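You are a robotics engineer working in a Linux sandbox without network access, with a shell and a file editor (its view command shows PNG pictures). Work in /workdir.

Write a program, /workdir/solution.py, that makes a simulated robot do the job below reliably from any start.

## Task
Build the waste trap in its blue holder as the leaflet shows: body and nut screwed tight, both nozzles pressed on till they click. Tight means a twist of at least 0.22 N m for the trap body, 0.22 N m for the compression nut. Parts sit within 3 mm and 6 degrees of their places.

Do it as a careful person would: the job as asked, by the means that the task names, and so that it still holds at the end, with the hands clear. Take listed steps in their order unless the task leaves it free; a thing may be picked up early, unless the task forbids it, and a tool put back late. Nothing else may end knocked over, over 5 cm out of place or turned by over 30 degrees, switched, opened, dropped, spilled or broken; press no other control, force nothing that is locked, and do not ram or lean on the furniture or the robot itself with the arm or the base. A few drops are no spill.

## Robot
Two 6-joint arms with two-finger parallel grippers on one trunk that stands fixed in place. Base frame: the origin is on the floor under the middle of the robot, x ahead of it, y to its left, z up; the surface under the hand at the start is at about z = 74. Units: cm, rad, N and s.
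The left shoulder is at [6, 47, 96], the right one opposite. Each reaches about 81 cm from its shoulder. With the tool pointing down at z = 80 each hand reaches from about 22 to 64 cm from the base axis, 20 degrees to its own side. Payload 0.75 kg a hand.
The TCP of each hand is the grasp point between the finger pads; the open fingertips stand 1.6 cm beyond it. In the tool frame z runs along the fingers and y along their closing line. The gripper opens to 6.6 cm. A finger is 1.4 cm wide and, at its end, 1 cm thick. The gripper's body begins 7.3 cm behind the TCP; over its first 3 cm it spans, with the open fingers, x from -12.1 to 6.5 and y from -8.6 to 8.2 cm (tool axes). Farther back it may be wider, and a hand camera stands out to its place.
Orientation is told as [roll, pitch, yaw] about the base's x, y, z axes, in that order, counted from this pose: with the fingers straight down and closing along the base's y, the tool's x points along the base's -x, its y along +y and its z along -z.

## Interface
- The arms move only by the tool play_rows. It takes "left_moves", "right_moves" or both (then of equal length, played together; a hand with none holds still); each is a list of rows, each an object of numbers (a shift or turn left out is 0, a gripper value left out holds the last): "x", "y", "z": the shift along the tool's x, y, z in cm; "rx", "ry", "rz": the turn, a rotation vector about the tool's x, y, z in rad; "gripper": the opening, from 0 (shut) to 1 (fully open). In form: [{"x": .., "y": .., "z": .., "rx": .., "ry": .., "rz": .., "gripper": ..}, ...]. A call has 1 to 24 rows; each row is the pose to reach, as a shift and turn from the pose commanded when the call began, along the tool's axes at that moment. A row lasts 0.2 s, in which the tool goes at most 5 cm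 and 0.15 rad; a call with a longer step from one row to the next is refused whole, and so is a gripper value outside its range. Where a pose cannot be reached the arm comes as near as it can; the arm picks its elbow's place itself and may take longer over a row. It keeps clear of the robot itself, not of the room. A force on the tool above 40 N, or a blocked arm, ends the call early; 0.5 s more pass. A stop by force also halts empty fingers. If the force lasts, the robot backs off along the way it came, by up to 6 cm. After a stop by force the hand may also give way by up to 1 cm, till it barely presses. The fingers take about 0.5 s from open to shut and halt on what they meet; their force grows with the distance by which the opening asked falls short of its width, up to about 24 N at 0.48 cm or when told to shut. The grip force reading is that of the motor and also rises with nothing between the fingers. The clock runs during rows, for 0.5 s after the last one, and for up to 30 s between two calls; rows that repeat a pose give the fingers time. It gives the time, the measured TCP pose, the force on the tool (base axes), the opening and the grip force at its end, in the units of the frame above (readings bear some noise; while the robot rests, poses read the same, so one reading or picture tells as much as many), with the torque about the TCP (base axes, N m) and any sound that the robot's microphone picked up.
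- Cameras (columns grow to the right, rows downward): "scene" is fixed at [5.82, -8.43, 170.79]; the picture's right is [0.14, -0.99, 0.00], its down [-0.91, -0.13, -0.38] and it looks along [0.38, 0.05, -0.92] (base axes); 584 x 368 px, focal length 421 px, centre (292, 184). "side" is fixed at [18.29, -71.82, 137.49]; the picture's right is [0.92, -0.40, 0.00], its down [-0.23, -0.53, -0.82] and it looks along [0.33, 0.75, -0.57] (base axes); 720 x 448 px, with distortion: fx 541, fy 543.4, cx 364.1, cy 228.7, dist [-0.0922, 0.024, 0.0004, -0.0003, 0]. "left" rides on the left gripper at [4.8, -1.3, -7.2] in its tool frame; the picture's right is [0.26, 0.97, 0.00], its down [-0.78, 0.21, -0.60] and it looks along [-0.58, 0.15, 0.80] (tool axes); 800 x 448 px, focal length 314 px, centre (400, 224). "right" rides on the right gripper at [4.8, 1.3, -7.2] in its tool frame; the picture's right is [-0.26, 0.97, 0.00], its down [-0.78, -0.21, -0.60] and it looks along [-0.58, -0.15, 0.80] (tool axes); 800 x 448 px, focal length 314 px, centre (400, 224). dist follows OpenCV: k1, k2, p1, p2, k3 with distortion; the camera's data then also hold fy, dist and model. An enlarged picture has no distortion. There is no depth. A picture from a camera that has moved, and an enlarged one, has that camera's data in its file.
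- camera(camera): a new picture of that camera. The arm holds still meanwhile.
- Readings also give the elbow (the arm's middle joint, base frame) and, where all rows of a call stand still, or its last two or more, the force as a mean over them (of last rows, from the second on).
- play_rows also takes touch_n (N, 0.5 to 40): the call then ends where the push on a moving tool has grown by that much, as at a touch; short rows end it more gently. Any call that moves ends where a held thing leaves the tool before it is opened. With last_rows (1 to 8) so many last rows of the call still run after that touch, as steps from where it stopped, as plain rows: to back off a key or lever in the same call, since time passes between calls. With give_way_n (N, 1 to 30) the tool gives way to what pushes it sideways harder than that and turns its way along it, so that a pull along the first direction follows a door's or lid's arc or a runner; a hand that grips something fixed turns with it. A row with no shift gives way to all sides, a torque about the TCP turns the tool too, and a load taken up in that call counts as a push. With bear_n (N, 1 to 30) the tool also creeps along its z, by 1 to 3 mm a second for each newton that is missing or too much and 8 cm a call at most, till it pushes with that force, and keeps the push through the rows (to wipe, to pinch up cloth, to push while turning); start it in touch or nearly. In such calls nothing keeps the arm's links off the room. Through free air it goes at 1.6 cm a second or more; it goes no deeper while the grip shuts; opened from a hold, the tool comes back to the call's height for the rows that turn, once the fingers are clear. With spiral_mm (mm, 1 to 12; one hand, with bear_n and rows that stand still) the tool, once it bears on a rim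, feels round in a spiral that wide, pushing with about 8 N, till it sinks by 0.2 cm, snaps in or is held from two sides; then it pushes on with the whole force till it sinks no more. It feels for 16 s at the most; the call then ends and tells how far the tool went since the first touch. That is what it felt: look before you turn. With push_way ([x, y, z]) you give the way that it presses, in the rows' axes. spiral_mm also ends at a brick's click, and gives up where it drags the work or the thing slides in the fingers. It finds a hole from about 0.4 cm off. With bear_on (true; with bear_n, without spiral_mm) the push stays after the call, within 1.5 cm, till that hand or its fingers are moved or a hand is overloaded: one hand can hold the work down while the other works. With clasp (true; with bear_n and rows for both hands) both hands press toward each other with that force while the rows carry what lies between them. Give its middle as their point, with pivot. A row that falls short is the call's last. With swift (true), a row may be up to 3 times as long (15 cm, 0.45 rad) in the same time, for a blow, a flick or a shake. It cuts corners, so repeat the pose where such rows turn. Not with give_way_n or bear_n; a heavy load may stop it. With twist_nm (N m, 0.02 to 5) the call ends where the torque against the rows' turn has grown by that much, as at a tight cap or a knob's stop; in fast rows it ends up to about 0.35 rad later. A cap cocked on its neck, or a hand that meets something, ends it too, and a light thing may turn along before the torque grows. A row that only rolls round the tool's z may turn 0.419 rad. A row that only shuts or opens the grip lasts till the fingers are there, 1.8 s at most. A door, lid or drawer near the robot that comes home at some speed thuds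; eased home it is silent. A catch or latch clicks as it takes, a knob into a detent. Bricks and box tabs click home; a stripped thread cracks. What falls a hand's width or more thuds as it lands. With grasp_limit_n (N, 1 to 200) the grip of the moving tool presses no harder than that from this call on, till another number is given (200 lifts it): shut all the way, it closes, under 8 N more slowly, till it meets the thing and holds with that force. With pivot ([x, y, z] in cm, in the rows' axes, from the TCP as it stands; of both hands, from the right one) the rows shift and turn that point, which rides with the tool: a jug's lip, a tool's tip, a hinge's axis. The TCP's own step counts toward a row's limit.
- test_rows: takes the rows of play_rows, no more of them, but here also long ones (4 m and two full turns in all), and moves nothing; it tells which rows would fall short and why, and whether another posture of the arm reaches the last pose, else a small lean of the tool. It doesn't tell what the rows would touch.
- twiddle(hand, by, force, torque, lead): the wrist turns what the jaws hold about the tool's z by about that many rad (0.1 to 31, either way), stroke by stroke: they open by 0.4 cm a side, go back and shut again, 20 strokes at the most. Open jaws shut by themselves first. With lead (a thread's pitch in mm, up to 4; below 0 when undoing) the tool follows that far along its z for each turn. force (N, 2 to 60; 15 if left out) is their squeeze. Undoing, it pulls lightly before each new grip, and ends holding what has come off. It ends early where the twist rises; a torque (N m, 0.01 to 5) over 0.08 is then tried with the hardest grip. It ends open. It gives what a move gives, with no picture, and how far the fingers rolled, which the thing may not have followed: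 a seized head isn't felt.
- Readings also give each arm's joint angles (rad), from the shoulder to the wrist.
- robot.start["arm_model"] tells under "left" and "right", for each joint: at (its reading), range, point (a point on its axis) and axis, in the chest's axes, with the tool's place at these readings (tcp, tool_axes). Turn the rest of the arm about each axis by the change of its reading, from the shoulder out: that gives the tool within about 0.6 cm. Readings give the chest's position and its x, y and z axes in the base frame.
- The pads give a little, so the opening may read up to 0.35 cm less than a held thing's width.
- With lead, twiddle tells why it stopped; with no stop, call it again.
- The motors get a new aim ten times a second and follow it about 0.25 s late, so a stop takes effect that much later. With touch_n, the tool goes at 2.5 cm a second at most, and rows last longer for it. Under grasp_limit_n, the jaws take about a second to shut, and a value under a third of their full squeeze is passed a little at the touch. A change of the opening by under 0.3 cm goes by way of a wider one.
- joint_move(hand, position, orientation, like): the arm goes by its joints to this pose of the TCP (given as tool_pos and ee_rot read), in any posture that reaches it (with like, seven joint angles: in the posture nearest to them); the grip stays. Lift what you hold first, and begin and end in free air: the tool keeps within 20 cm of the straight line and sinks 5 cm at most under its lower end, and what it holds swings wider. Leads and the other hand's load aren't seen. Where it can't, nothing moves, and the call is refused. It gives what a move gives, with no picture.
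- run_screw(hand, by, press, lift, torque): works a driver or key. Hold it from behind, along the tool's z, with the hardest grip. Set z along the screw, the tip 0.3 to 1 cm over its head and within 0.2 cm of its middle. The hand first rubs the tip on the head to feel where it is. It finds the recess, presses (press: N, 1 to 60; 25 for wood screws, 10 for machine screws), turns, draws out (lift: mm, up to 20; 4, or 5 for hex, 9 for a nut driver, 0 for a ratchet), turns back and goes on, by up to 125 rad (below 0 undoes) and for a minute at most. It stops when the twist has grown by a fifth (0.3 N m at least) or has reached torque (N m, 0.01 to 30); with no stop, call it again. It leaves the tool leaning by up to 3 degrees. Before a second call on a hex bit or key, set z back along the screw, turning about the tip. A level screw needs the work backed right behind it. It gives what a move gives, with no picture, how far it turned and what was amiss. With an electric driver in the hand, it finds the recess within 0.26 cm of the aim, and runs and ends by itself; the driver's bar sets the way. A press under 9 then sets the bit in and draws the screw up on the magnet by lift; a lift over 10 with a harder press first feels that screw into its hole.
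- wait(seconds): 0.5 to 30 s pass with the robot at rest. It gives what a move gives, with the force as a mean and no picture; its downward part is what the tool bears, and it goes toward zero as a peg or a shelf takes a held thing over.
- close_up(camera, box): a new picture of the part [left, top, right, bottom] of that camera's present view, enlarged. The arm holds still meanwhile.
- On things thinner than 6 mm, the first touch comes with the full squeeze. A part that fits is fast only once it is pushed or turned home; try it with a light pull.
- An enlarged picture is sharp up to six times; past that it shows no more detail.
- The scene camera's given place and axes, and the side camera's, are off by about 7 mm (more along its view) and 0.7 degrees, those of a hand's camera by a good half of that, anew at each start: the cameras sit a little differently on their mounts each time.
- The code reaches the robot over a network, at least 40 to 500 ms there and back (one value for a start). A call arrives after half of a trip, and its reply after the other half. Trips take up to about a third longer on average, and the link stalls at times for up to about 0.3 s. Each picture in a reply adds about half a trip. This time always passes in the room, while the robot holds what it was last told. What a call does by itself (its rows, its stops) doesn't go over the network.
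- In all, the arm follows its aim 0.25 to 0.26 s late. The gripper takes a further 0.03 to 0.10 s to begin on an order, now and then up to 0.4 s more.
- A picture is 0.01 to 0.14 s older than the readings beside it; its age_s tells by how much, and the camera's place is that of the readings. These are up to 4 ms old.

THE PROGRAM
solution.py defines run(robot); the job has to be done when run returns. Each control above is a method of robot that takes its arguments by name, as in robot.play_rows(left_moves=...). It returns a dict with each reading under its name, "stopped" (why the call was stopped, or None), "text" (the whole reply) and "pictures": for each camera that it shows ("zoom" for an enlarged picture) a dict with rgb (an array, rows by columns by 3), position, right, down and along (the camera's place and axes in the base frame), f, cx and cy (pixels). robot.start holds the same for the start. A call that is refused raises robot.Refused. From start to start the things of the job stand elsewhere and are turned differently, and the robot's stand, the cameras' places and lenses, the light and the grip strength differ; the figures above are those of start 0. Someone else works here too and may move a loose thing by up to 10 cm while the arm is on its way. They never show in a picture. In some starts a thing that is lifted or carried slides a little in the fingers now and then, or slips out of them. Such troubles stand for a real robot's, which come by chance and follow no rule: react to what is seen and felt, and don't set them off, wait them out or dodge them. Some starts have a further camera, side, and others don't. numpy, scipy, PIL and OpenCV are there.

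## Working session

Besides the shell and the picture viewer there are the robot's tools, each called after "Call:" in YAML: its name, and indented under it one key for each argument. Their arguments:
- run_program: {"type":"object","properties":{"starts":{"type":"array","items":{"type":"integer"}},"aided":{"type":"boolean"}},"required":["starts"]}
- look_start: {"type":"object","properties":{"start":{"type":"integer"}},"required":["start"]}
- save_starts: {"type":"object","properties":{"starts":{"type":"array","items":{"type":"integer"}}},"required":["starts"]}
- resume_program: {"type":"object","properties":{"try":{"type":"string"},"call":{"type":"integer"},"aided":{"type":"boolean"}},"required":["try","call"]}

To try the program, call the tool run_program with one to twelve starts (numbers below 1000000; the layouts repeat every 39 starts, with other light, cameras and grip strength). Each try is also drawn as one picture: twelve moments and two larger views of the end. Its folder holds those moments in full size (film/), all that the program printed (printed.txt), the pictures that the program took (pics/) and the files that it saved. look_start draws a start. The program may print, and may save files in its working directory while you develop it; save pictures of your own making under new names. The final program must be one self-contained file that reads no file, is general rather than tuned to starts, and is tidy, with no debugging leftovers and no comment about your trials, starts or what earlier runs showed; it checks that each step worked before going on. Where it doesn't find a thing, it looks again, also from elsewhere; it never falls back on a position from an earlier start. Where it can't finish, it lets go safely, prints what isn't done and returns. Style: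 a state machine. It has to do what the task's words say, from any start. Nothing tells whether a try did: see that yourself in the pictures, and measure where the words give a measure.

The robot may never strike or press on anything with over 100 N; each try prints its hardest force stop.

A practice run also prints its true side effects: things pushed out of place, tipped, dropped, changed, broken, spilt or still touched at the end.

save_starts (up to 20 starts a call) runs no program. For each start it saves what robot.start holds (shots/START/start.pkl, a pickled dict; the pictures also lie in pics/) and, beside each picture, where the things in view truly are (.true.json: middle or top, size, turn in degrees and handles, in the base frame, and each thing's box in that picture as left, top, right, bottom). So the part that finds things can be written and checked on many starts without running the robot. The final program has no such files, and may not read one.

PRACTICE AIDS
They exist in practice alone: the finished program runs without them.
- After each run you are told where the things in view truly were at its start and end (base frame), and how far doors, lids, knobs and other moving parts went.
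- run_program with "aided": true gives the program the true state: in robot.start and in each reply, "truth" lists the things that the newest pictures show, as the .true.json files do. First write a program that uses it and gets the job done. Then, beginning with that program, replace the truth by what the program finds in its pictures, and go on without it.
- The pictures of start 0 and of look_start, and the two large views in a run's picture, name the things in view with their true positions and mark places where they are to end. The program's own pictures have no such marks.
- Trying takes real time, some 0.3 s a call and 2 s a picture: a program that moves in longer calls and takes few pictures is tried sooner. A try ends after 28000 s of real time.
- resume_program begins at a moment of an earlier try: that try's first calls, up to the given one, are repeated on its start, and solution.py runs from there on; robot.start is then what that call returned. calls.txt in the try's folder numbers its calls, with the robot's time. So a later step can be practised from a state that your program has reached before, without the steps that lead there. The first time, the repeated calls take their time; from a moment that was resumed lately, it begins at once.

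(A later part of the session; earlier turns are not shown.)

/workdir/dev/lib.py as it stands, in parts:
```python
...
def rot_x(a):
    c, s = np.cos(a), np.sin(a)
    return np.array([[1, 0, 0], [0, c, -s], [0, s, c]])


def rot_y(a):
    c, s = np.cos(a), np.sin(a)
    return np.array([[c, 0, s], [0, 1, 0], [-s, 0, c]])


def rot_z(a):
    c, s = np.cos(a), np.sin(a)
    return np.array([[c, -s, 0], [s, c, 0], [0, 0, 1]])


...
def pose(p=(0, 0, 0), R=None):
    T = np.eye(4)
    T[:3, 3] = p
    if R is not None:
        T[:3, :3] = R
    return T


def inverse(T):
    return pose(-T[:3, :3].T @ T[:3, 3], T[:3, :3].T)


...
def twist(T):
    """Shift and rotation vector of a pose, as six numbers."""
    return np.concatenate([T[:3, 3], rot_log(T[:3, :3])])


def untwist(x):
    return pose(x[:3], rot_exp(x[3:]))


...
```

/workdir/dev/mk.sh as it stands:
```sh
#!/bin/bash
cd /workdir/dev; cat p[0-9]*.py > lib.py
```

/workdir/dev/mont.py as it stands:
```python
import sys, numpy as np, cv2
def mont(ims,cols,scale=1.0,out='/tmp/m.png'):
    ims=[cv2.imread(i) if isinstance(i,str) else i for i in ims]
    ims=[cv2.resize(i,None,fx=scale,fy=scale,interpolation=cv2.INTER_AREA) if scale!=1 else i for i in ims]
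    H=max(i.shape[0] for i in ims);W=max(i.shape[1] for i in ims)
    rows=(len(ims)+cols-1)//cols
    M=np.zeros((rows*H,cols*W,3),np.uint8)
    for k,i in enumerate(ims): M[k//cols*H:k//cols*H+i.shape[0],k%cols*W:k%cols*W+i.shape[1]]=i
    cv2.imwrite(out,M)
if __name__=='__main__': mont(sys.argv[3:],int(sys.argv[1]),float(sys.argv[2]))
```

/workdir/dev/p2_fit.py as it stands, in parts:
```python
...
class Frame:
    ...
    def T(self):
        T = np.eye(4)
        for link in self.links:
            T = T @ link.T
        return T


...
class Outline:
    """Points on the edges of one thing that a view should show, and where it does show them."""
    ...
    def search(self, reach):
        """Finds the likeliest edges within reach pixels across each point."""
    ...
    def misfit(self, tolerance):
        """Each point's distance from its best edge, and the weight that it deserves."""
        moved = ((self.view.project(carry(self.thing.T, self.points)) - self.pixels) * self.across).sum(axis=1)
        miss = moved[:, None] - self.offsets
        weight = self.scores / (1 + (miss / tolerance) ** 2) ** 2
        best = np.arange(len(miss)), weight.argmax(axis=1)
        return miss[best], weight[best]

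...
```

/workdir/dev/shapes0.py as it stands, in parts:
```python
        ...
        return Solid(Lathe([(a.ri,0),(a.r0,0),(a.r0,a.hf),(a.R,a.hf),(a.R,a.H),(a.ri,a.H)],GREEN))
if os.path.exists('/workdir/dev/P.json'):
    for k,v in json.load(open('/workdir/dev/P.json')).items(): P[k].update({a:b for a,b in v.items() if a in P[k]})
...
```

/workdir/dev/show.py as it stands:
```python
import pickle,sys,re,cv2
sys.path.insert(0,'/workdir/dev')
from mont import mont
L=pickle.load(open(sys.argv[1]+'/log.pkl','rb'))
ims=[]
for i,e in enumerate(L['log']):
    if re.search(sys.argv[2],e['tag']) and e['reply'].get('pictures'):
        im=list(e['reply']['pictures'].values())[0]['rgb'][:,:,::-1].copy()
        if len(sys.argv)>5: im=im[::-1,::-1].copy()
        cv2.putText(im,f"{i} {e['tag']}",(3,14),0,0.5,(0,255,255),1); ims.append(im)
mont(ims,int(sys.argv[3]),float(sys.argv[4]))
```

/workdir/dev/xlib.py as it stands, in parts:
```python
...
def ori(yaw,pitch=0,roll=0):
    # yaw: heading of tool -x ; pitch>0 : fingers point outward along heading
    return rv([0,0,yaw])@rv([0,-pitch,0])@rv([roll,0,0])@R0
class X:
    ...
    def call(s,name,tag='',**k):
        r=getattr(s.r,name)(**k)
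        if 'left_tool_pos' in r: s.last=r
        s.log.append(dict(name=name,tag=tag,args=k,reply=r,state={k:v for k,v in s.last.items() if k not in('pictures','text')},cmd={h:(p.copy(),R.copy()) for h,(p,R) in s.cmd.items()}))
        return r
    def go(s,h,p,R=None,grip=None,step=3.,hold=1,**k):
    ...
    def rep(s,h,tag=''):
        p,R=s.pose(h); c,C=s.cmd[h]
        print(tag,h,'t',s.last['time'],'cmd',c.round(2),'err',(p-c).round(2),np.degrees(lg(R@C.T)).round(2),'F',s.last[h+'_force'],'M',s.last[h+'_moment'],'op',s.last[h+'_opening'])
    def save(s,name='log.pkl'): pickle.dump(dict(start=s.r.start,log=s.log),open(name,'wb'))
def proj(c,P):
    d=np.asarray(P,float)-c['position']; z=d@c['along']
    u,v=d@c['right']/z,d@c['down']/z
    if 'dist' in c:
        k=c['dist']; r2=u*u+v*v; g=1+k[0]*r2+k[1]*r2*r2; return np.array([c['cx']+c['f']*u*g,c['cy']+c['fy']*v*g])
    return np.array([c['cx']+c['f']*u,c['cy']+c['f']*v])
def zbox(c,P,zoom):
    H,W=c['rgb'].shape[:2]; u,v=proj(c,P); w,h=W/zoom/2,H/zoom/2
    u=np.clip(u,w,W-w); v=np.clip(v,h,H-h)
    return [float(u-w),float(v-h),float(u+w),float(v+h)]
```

View /tmp/m.png

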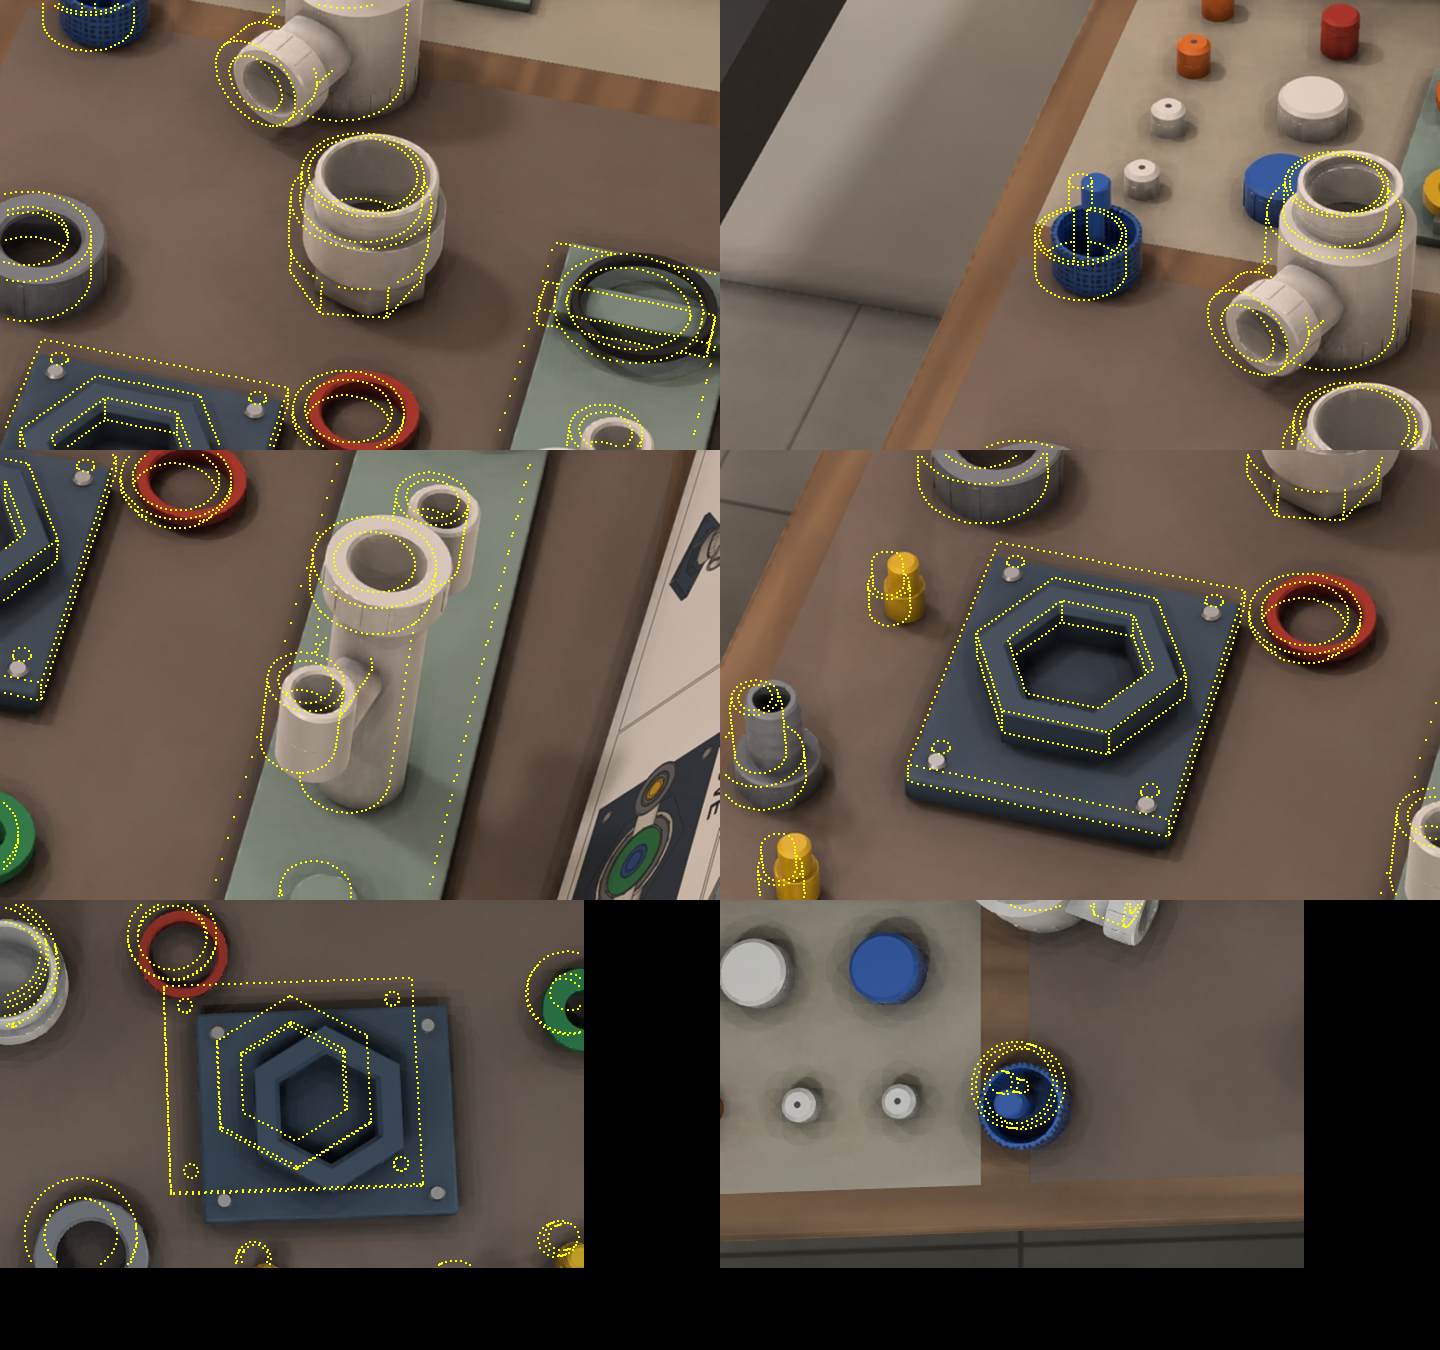

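```bash
cd /workdir; cat >> dev/p2_fit.py <<'EOF'
def loose_links(frames):
    return list(dict.fromkeys(link for frame in frames for link in frame.links if link.spread is not None))


def adjust(outlines, links, tolerance, noise=1.5):
    """One Gauss-Newton step of the links toward the edges found and toward their beliefs."""
    place = {link: slice(6 * i, 6 * i + 6) for i, link in enumerate(links)}
    H, g = np.zeros((6 * len(links),) * 2), np.zeros(6 * len(links))
    for link, at in place.items():
        H[at, at] = np.diag(link.spread ** -2.0)
        g[at] = twist(inverse(link.mean) @ link.T) / link.spread ** 2
    for outline in outlines:
        miss, weight = outline.misfit(tolerance)
        weight = weight / max(noise, tolerance) ** 2
        slopes = {link: slope for link, slope in outline.slopes().items() if link in place}
        for link, slope in slopes.items():
            g[place[link]] += slope.T @ (weight * miss)
            for other, other_slope in slopes.items():
                H[place[link], place[other]] += slope.T @ (weight[:, None] * other_slope)
    step = -np.linalg.solve(H, g)
    for link, at in place.items():
        link.T = link.T @ untwist(step[at])
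    return H


def fit(views, things, room, reaches=(10, 5, 3), links=None):
    """Moves the loose links until the things' edges lie on those in the views."""
    if links is None:
        links = loose_links([view.camera for view in views] + list(things))
    for reach in reaches:
        outlines = [o for view in views for thing in things if len(o := Outline(view, thing, room))]
        for outline in outlines:
            outline.search(reach)
        for share in (0.7, 0.5, 0.35, 0.25):
            adjust(outlines, links, max(share * reach, 0.8))
    return outlines


EOF
cat > dev/p3_arm.py <<'EOF'
# ---------------------------------------------------------------- arm geometry

UPPER_ARM, FOREARM, WRIST = np.array([5.955, 0.0, 30.0]), 30.0, 19.97
DOWN = np.diag([-1.0, 1.0, -1.0])


def hand_axes(yaw, pitch=0.0):
    """Tool axes with the fingers down, then swung toward the heading yaw by pitch."""
    return rot_z(yaw) @ rot_y(-pitch) @ DOWN


class Linkage:
    """The six joints of one arm."""

    def __init__(self, model, chest):
        self.shoulder = np.array(model["point"][1]) + chest
        self.sense = -np.sign(model["axis"][0][2])
        self.limits = np.delete(np.array(model["range"]), 2, axis=0)

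    def chain(self, q):
        """Elbow, wrist and tool pose at joint angles q."""
        R = rot_z(-self.sense * q[0]) @ rot_y(q[1])
        elbow = self.shoulder + R @ UPPER_ARM
        R = R @ rot_y(q[2] - np.pi / 2)
        wrist = elbow + FOREARM * R[:, 0]
        R = R @ rot_x(-self.sense * q[3]) @ rot_y(q[4]) @ rot_x(-self.sense * q[5])
        return elbow, wrist, pose(wrist + WRIST * R[:, 0], R @ rot_y(np.pi / 2))

    def tool(self, q):
        return self.chain(q)[2]

    def solve(self, T):
        """Joint angles for a tool pose, elbow up and wrist bent down, or None beyond reach."""
        w = T[:3, 3] - WRIST * T[:3, 2] - self.shoulder
        upper, span = np.linalg.norm(UPPER_ARM), np.linalg.norm(w)
        if not 12 < span < upper + FOREARM - 0.01:
            return None
        bearing, r = np.arctan2(w[1], w[0]), np.hypot(w[0], w[1])
        tip = np.arctan2(r, w[2]) - np.arccos((upper ** 2 + span ** 2 - FOREARM ** 2) / (2 * upper * span))
        slope = np.arctan2(upper * np.cos(tip) - w[2], r - upper * np.sin(tip))
        q1 = tip - np.arctan2(UPPER_ARM[0], UPPER_ARM[2])
        W = (rot_z(bearing) @ rot_y(slope)).T @ T[:3, :3] @ rot_y(-np.pi / 2)
        rolls = np.arctan2(W[1, 0], -W[2, 0]), np.arctan2(W[0, 1], W[0, 2])
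        return np.array([-self.sense * bearing, q1, slope + np.pi / 2 - q1, -self.sense * rolls[0],
                         np.arccos(np.clip(W[0, 0], -1, 1)), -self.sense * rolls[1]])

    def bearing(self, p):
        return np.arctan2(p[1] - self.shoulder[1], p[0] - self.shoulder[0])


EOF
dev/mk.sh
cat > /tmp/b.py <<'EOF'
import pickle,sys
sys.path.insert(0,'dev')
from lib import *
L=pickle.load(open('runs/003_start8/log.pkl','rb'))
for h in('left','right'):
    K=Linkage(L['start']['arm_model'][h],np.array([0,0,96.]))
    for i in range(3):
        q=np.random.uniform([0,0,.5,-1,.2,-2],[1,.5,2,1,2,2]); print(np.abs(K.solve(K.tool(q))-q).max())
    print(K.tool(np.delete(L['start'][h+'_joint angles'],2))[:3,3],L['start'][h+'_tool_pos'])
EOF
python3 /tmp/b.py
cat > dev/e3.py <<'EOF'
def run(robot):
    x=X(robot)
    K={h:Linkage(robot.start['arm_model'][h],np.array([0,0,96.])) for h in('left','right')}
    x.go('left',[25,45,105],ori(0)); x.go('right',[25,-45,105],ori(0))
    r=x.call('camera',camera='scene',tag='scene'); T=r['truth']
    names=['trap bottom','crumb catcher','large seal','cone washer','inlet pipe','check valve','inlet washer','trap body','compression nut','hose nozzle']
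    things=[(t['name'],t['centre']) for t in T if t['name'] in names]+[('holder',[42,-3,75])]
    c=robot.start['pictures']['scene']
    x.call('close_up',camera='scene',box=zbox(c,[46,-3,75],2.2),tag='scene:all')
    for h,s in(('left',1),('right',-1)):
        for g in (1,.75,.5,.25,0,1):
            x.go(h,x.cmd[h][0],grip=g,hold=4); x.call('camera',camera=h,tag='fingers')
    # each hand looks at the other's fingers
    x.go('left',[42,8,100],ori(0,0)); x.go('right',[34,-12,103],ori(1.1,0.75)); x.rep('right')
    for yaw in (0,-0.5,-1.1,0.5):
        x.go('left',[42,8,97],ori(yaw,0),grip=.5,hold=3); x.rep('left')
        r=x.call('camera',camera='right',tag='other')
        x.call('close_up',camera='right',box=zbox(r['pictures']['right'],[42,8,100],2.5),tag='other')
        x.call('close_up',camera='side',box=zbox(robot.start['pictures']['side'],[42,8,104],3),tag='other')
    x.go('left',[25,45,105],ori(0),grip=1)
    for h,s,L in(('right',-1,[([33,-22,92],.9,.35),([40,-24,93],.6,.3),([47,-14,96],.7,.1),([36,-8,90],.9,0),([38,-8,90],1.7,.2),([40,-10,92],-.6,0),([42,-16,92],-1.6,0),([26,-20,88],.7,.55)]),
                 ('left',1,[([28,24,92],-.7,.35),([38,20,93],-.6,.3),([46,14,95],-.6,.1),([34,8,90],-.9,0),([36,10,91],-1.7,.2),([36,14,92],.6,0),([40,18,92],1.6,0),([24,22,88],-.7,.55)])):
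        for p,yaw,pi in L:
            q=K[h].solve(pose(p,ori(yaw,pi)))
            if q is None or q[4]<.3: print('skip',p,q); continue
            x.go(h,p,ori(yaw,pi)); x.rep(h)
            r=x.call('camera',camera=h,tag='wide'); c=r['pictures'][h]
            L2=[]
            for n,pp in things:
                u=proj(c,pp); d=np.array(pp)-c['position']
                if d@c['along']>0 and 60<u[0]<740 and 25<u[1] and (u[1]<160 or (300<u[0]<520 and u[1]<400)): L2.append((np.linalg.norm(d),n,pp))
            for d,n,pp in sorted(L2)[:4]:
                x.call('close_up',camera=h,box=zbox(c,pp,2.2 if n in('holder','inlet pipe','trap body') else 3.2),tag='z:'+n)
        x.go(h,[25,45*s,105],ori(0))
    x.save()
EOF
cat dev/lib.py dev/xlib.py dev/e3.py > solution.py
```

```text
6.661338147750939e-16
4.440892098500626e-16
4.440892098500626e-16
[37.15820781 18.94718365 98.74356525] [37.16, 18.97, 98.69]
2.220446049250313e-16
4.440892098500626e-16
8.881784197001252e-16
[ 32.48135955 -13.83412459 103.7378732 ] [32.45, -13.84, 103.69]
```

Call:
run_program:
  starts: [8]
  aided: true

```text
start 8: the program ran to its end; ended at 127 s after 141 calls; force stops 0; side effects: none; picture: runs/005_start8/film.png
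truly, at the start (base frame, cm): trap bottom middle [48.0, 10.8, 76.8], turned -110.0 degrees; crumb catcher middle [33.2, 23.4, 76.5], turned 121.0 degrees; large seal middle [59.1, 10.0, 75.8], turned -91.0 degrees; cone washer middle [49.5, 2.5, 74.4], turned -41.0 degrees; inlet pipe middle [58.5, -10.2, 80.5], turned -106.0 degrees; check valve middle [34.2, -15.3, 75.4], turned 84.0 degrees; check valve middle [33.7, -0.8, 75.4], turned -140.0 degrees; inlet washer middle [46.0, -16.5, 74.6], turned 78.0 degrees; trap body middle [43.9, 21.2, 77.9], turned -113.0 degrees; compression nut middle [35.1, 7.3, 75.1], turned -92.0 degrees; hose nozzle middle [31.7, -10.2, 76.2], turned -103.0 degrees; hose nozzle middle [45.0, -29.4, 76.2], turned 143.0 degrees; hub nut middle [40.0, 30.0, 74.9], turned -90.0 degrees; white jet middle [33.7, 29.4, 74.6], turned -90.0 degrees; bearing washer middle [48.0, 30.8, 75.7], turned -90.0 degrees; white jet middle [33.7, 34.1, 74.6], turned -90.0 degrees
truly, at the end (base frame, cm): trap bottom middle [48.0, 10.8, 76.8], turned -110.0 degrees; crumb catcher middle [33.2, 23.4, 76.5], turned 121.0 degrees; large seal middle [59.1, 10.0, 75.8], turned -91.0 degrees; cone washer middle [49.5, 2.5, 74.4], turned -41.0 degrees; inlet pipe middle [58.5, -10.2, 80.5], turned -106.0 degrees; check valve middle [34.2, -15.3, 75.4], turned 84.0 degrees; check valve middle [33.7, -0.8, 75.4], turned -140.0 degrees; inlet washer middle [46.0, -16.5, 74.6], turned 78.0 degrees; trap body middle [43.9, 21.2, 77.9], turned -113.0 degrees; compression nut middle [35.1, 7.3, 75.1], turned -92.0 degrees; hose nozzle middle [31.7, -10.2, 76.2], turned -103.0 degrees; hose nozzle middle [45.0, -29.4, 76.2], turned 143.0 degrees; orange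 jet middle [33.7, 43.5, 74.8], turned -90.0 degrees; orange jet middle [33.7, 38.8, 74.8], turned -90.0 degrees; white jet middle [33.7, 34.1, 74.6], turned -90.0 degrees; drain valve middle [40.0, 42.0, 75.1], turned -90.0 degrees
[42.  8. 97.] err [-0.03  0.   -1.09] [0.8  0.69 0.11] F [4.3, -5.1, -3.0] M [-0.23, -0.14, 0.0] op 3.3
 left t 44.1 cmd [42.  8. 97.] err [-0.05  0.02 -0.82] [0.69 0.67 0.06] F [4.2, -5.0, -0.3] M [0.11, 0.1, -0.02] op 3.3
 left t 47.3 cmd [42.  8. 97.] err [-0.04  0.02 -0.78] [0.64 0.52 0.12] F [4.9, -5.4, 0.4] M [0.12, 0.11, -0.03] op 3.3
 left t 51.9 cmd [42.  8. 97.] err [ 0.05 -0.09 -0.47] [ 0.35  0.19 -0.23] F [7.6, -7.4, 2.5] M [0.15, 0.18, -0.02] op 3.3
 right t 58.4 cmd [ 33. -22.  92.] err [0.01 0.4  0.57] [ 1.15 -0.57  0.22] F [1.1, 0.6, 2.7] M [0.24, -0.15, -0.05] op 6.61
 right t 61.4 cmd [ 40. -24.  93.] err [-0.2   0.02 -0.1 ] [0.41 0.28 0.27] F [-7.5, -5.1, -1.0] M [0.14, -0.07, -0.04] op 6.61
 right t 64.8 cmd [ 47. -14.  96.] err [-0.15 -0.17  0.09] [ 0.14  0.27 -0.2 ] F [-13.1, -10.4, -3.5] M [0.22, -0.13, -0.05] op 6.61
 right t 67.9 cmd [36. -8. 90.] err [-0.19  0.01 -0.4 ] [-0.42  0.48 -0.06] F [8.4, 11.8, -0.7] M [-0.15, 0.23, 0.02] op 6.61
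 right t 71.5 cmd [38. -8. 90.] err [-0.1  -0.04 -0.84] [-1.05  0.55 -0.1 ] F [7.6, 8.4, -1.6] M [-0.24, 0.12, 0.07] op 6.61
 right t 77.3 cmd [ 40. -10.  92.] err [-0.13 -0.07  0.08] [0.06 0.09 0.29] F [-7.7, -6.9, -1.1] M [0.01, -0.15, 0.03] op 6.61
 right t 81.0 cmd [ 42. -16.  92.] err [ 0.07  0.08 -0.85] [-0.6   1.05  0.4 ] F [13.1, 12.0, -0.5] M [-0.22, 0.17, 0.02] op 6.61
 right t 86.7 cmd [ 26. -20.  88.] err [ 0.22  0.11 -0.07] [ 0.07 -0.09 -0.57] F [6.0, 8.9, -2.0] M [-0.19, 0.09, -0.2] op 6.61
 left t 94.0 cmd [28. 24. 92.] err [ 0.04 -0.04  0.38] [-0.41 -0.33 -0.04] F [-0.5, 2.2, 3.5] M [0.13, 0.21, 0.08] op 6.59
 left t 97.2 cmd [38. 20. 93.] err [-0.23  0.09  0.11] [ 0.07 -0.19 -0.18] F [-8.2, 5.2, -0.5] M [-0.13, -0.25, -0.02] op 6.59
 left t 100.3 cmd [46. 14. 95.] err [-0.17 -0.08  0.13] [ 0.06 -0.11  0.13] F [-11.9, 10.1, -2.6] M [-0.07, -0.25, -0.01] op 6.59
 left t 103.7 cmd [34.  8. 90.] err [-0.14 -0.17 -0.36] [ 0.7   0.04 -0.06] F [7.2, -10.3, -0.8] M [0.24, 0.01, -0.06] op 6.59
 left t 107.2 cmd [36. 10. 91.] err [ 0.08  0.02 -0.63] [ 0.82  0.57 -0.02] F [9.6, -10.8, -1.1] M [0.17, 0.04, -0.04] op 6.59
 left t 113.0 cmd [36. 14. 92.] err [-0.15  0.08 -0.23] [ 0.37 -0.03 -0.4 ] F [-2.8, 3.5, -3.1] M [-0.19, -0.17, -0.04] op 6.59
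 left t 117.0 cmd [40. 18. 92.] err [-0.1   0.02  0.07] [ 0.23 -0.11 -0.34] F [-1.7, 1.0, 0.6] M [0.23, 0.1, -0.05] op 6.59
 left t 122.2 cmd [24. 22. 88.] err [ 0.31 -0.03  0.03] [ 0.19 -0.08  0.52] F [4.4, -7.4, -1.9] M [0.18, 0.08, 0.17] op 6.59
```

```bash
cd /workdir; d=$(ls -d runs/* | tail -1); echo $d; python3 dev/show.py $d '^other' 3 0.75; cp /tmp/m.png /tmp/m1.png;  python3 dev/show.py $d '^z:' 6 0.4 flip
```

```text
runs/005_start8
```

View /tmp/m1.png

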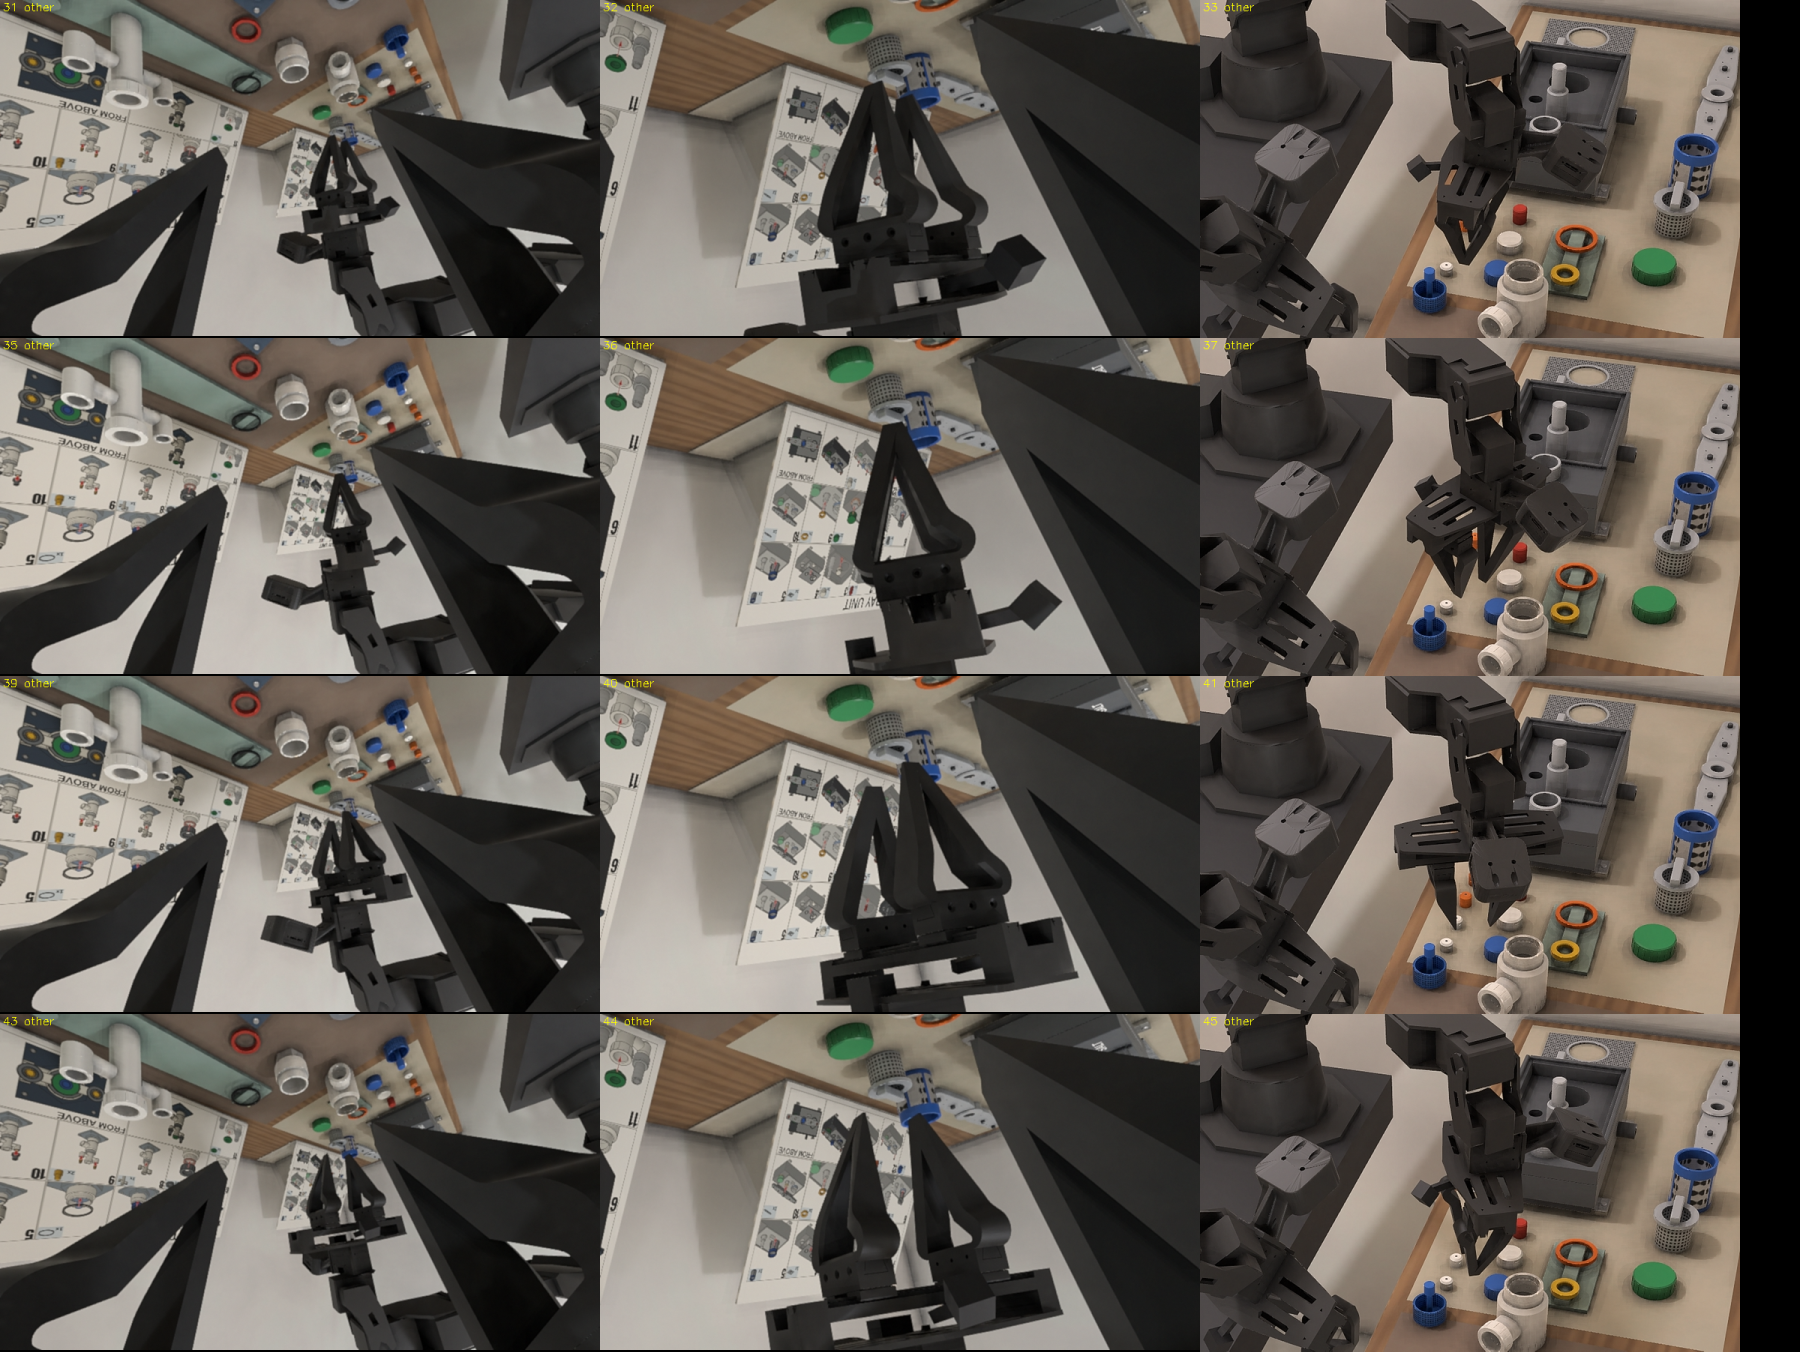

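View /tmp/m.png

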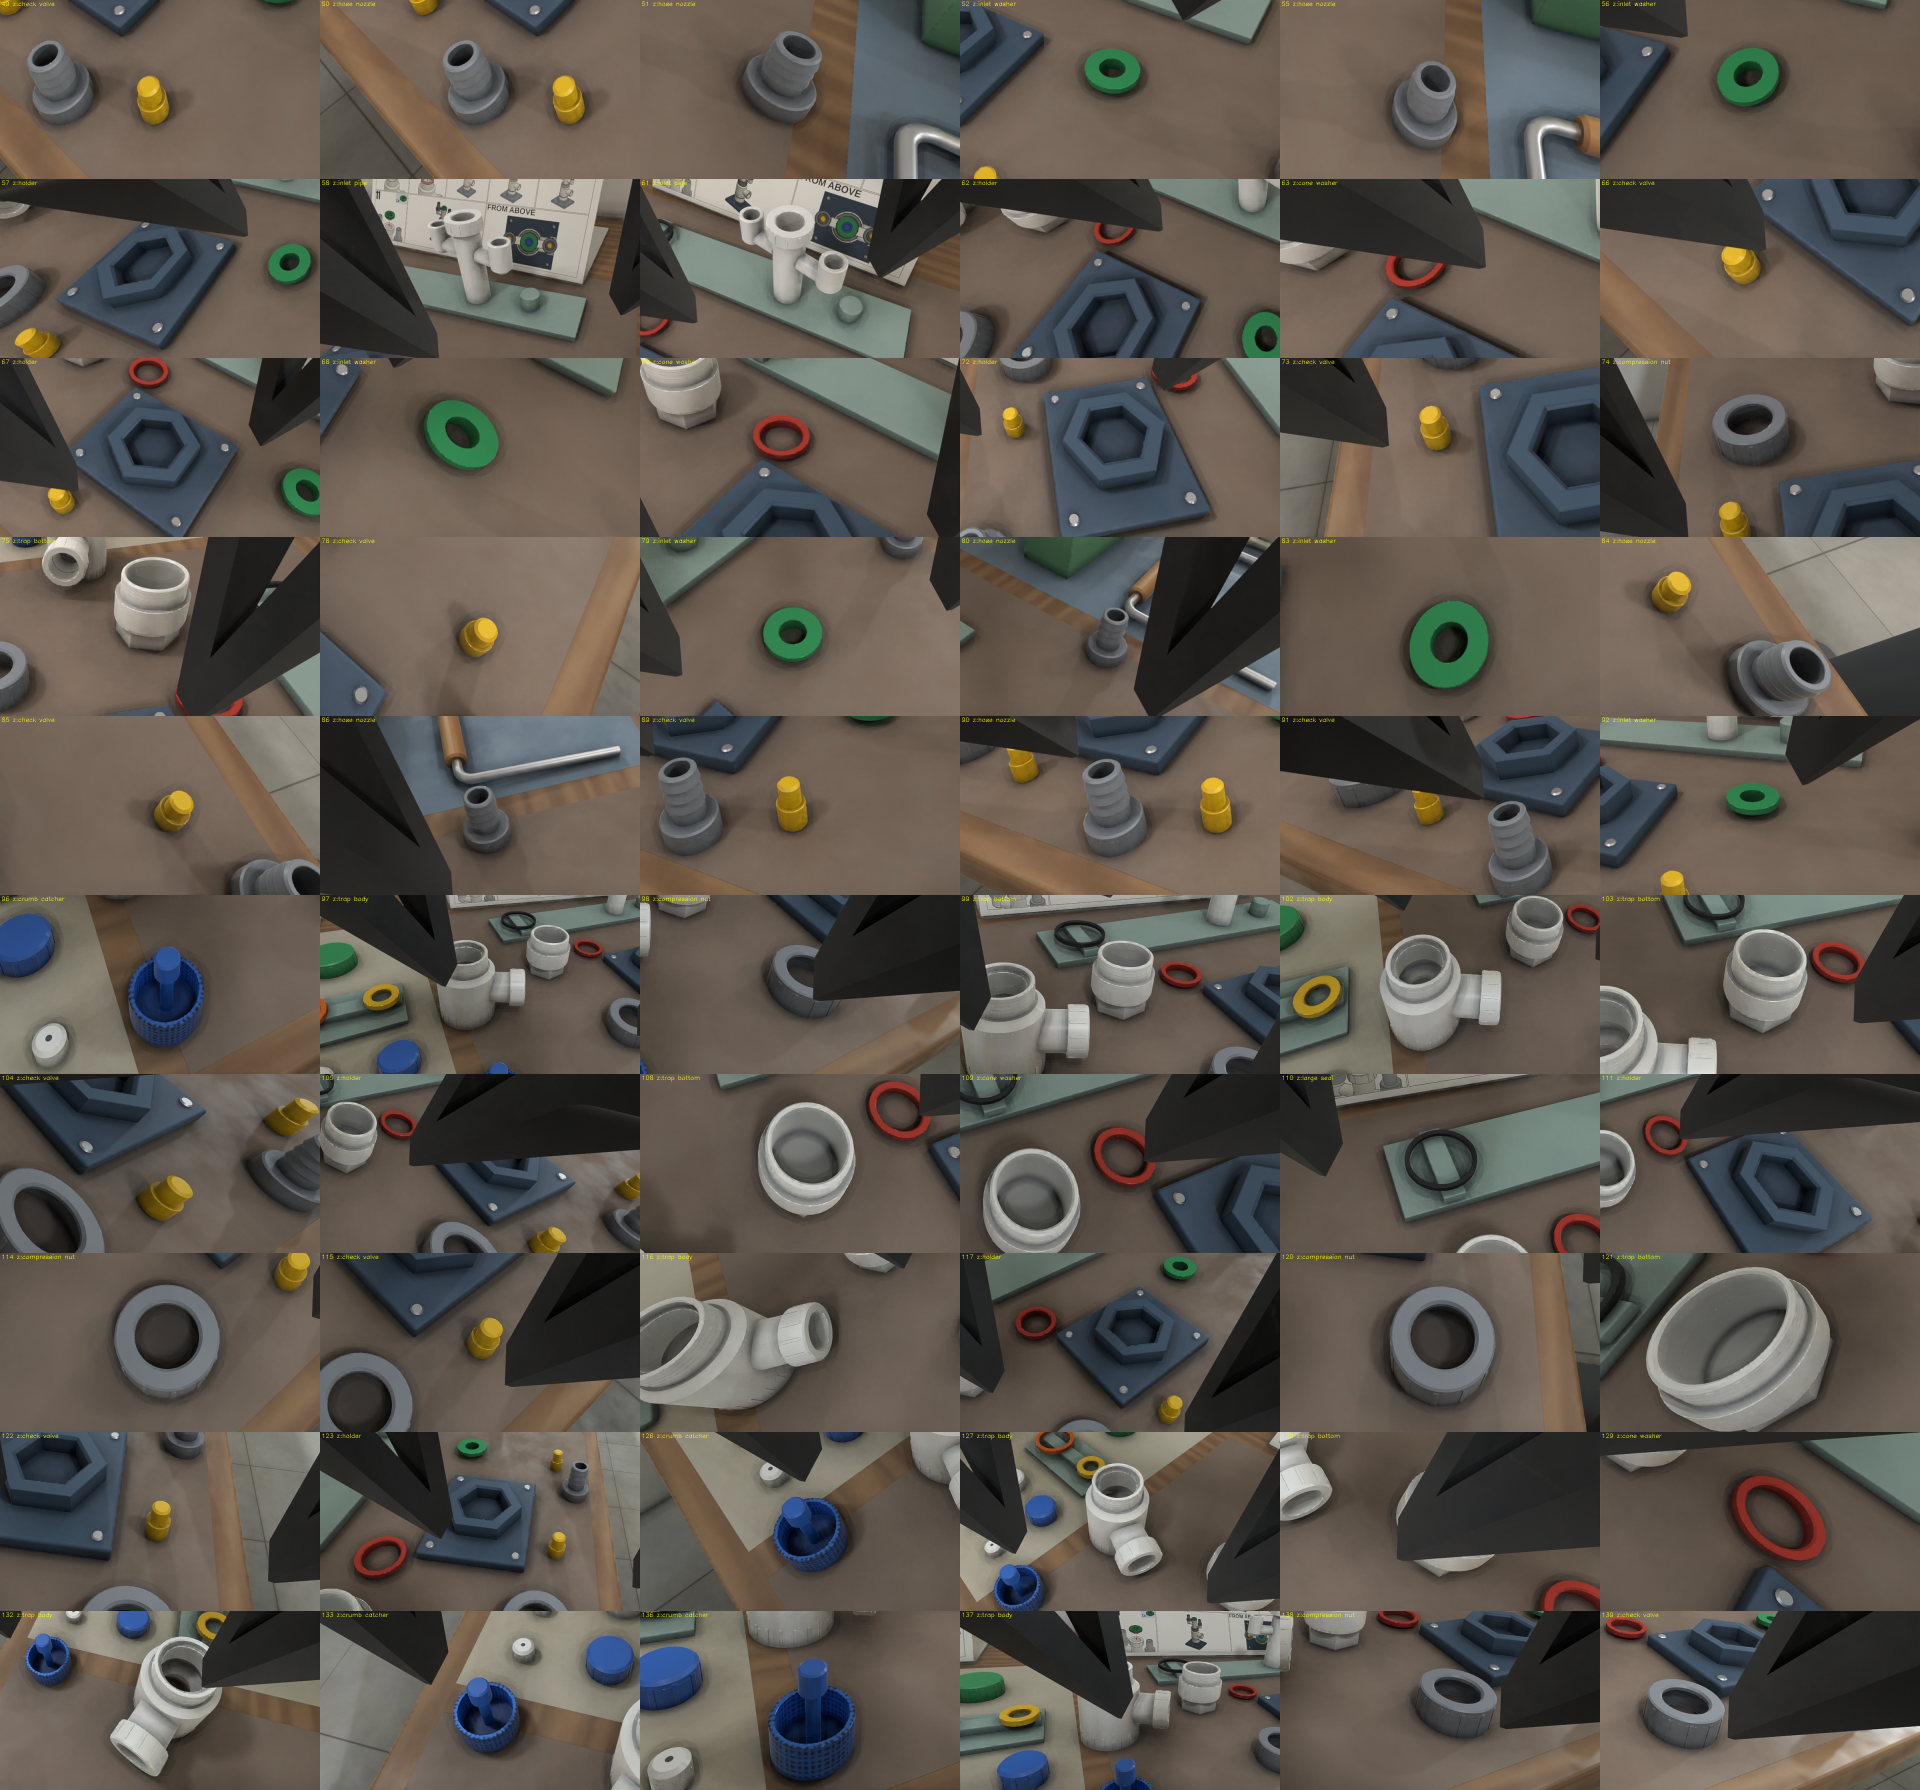

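```bash
cd /workdir; cat > /tmp/d.py <<'EOF'
import sys,pickle; sys.path.insert(0,'/workdir/dev')
from lib import *; from mont import mont
L=pickle.load(open('runs/005_start8/log.pkl','rb'))
ims=[]
for i,e in enumerate(L['log']):
    if e['tag']=='fingers':
        h=e['args']['camera']; print(i,h,e['state'][h+'_opening'])
        im=e['reply']['pictures'][h]['rgb'][:,:,::-1]
        im=(255*np.clip(im/110.,0,1)**.8).astype(np.uint8).copy()
        for x in range(0,800,100): cv2.line(im,(x,0),(x,6),(0,0,255)); cv2.putText(im,str(x),(x,18),0,.4,(0,0,255))
        for y in range(0,448,50): cv2.line(im,(0,y),(6,y),(0,0,255)); cv2.putText(im,str(y),(8,y+4),0,.4,(0,0,255))
        ims.append(im)
mont([ims[k] for k in (0,6,2,8,4,10)],2)
EOF
python3 /tmp/d.py
```

```text
5 left 6.61
7 left 4.98
9 left 3.29
11 left 1.71
13 left 0.02
15 left 6.61
17 right 6.64
19 right 5.0
21 right 3.29
23 right 1.68
25 right 0.01
27 right 6.61
```

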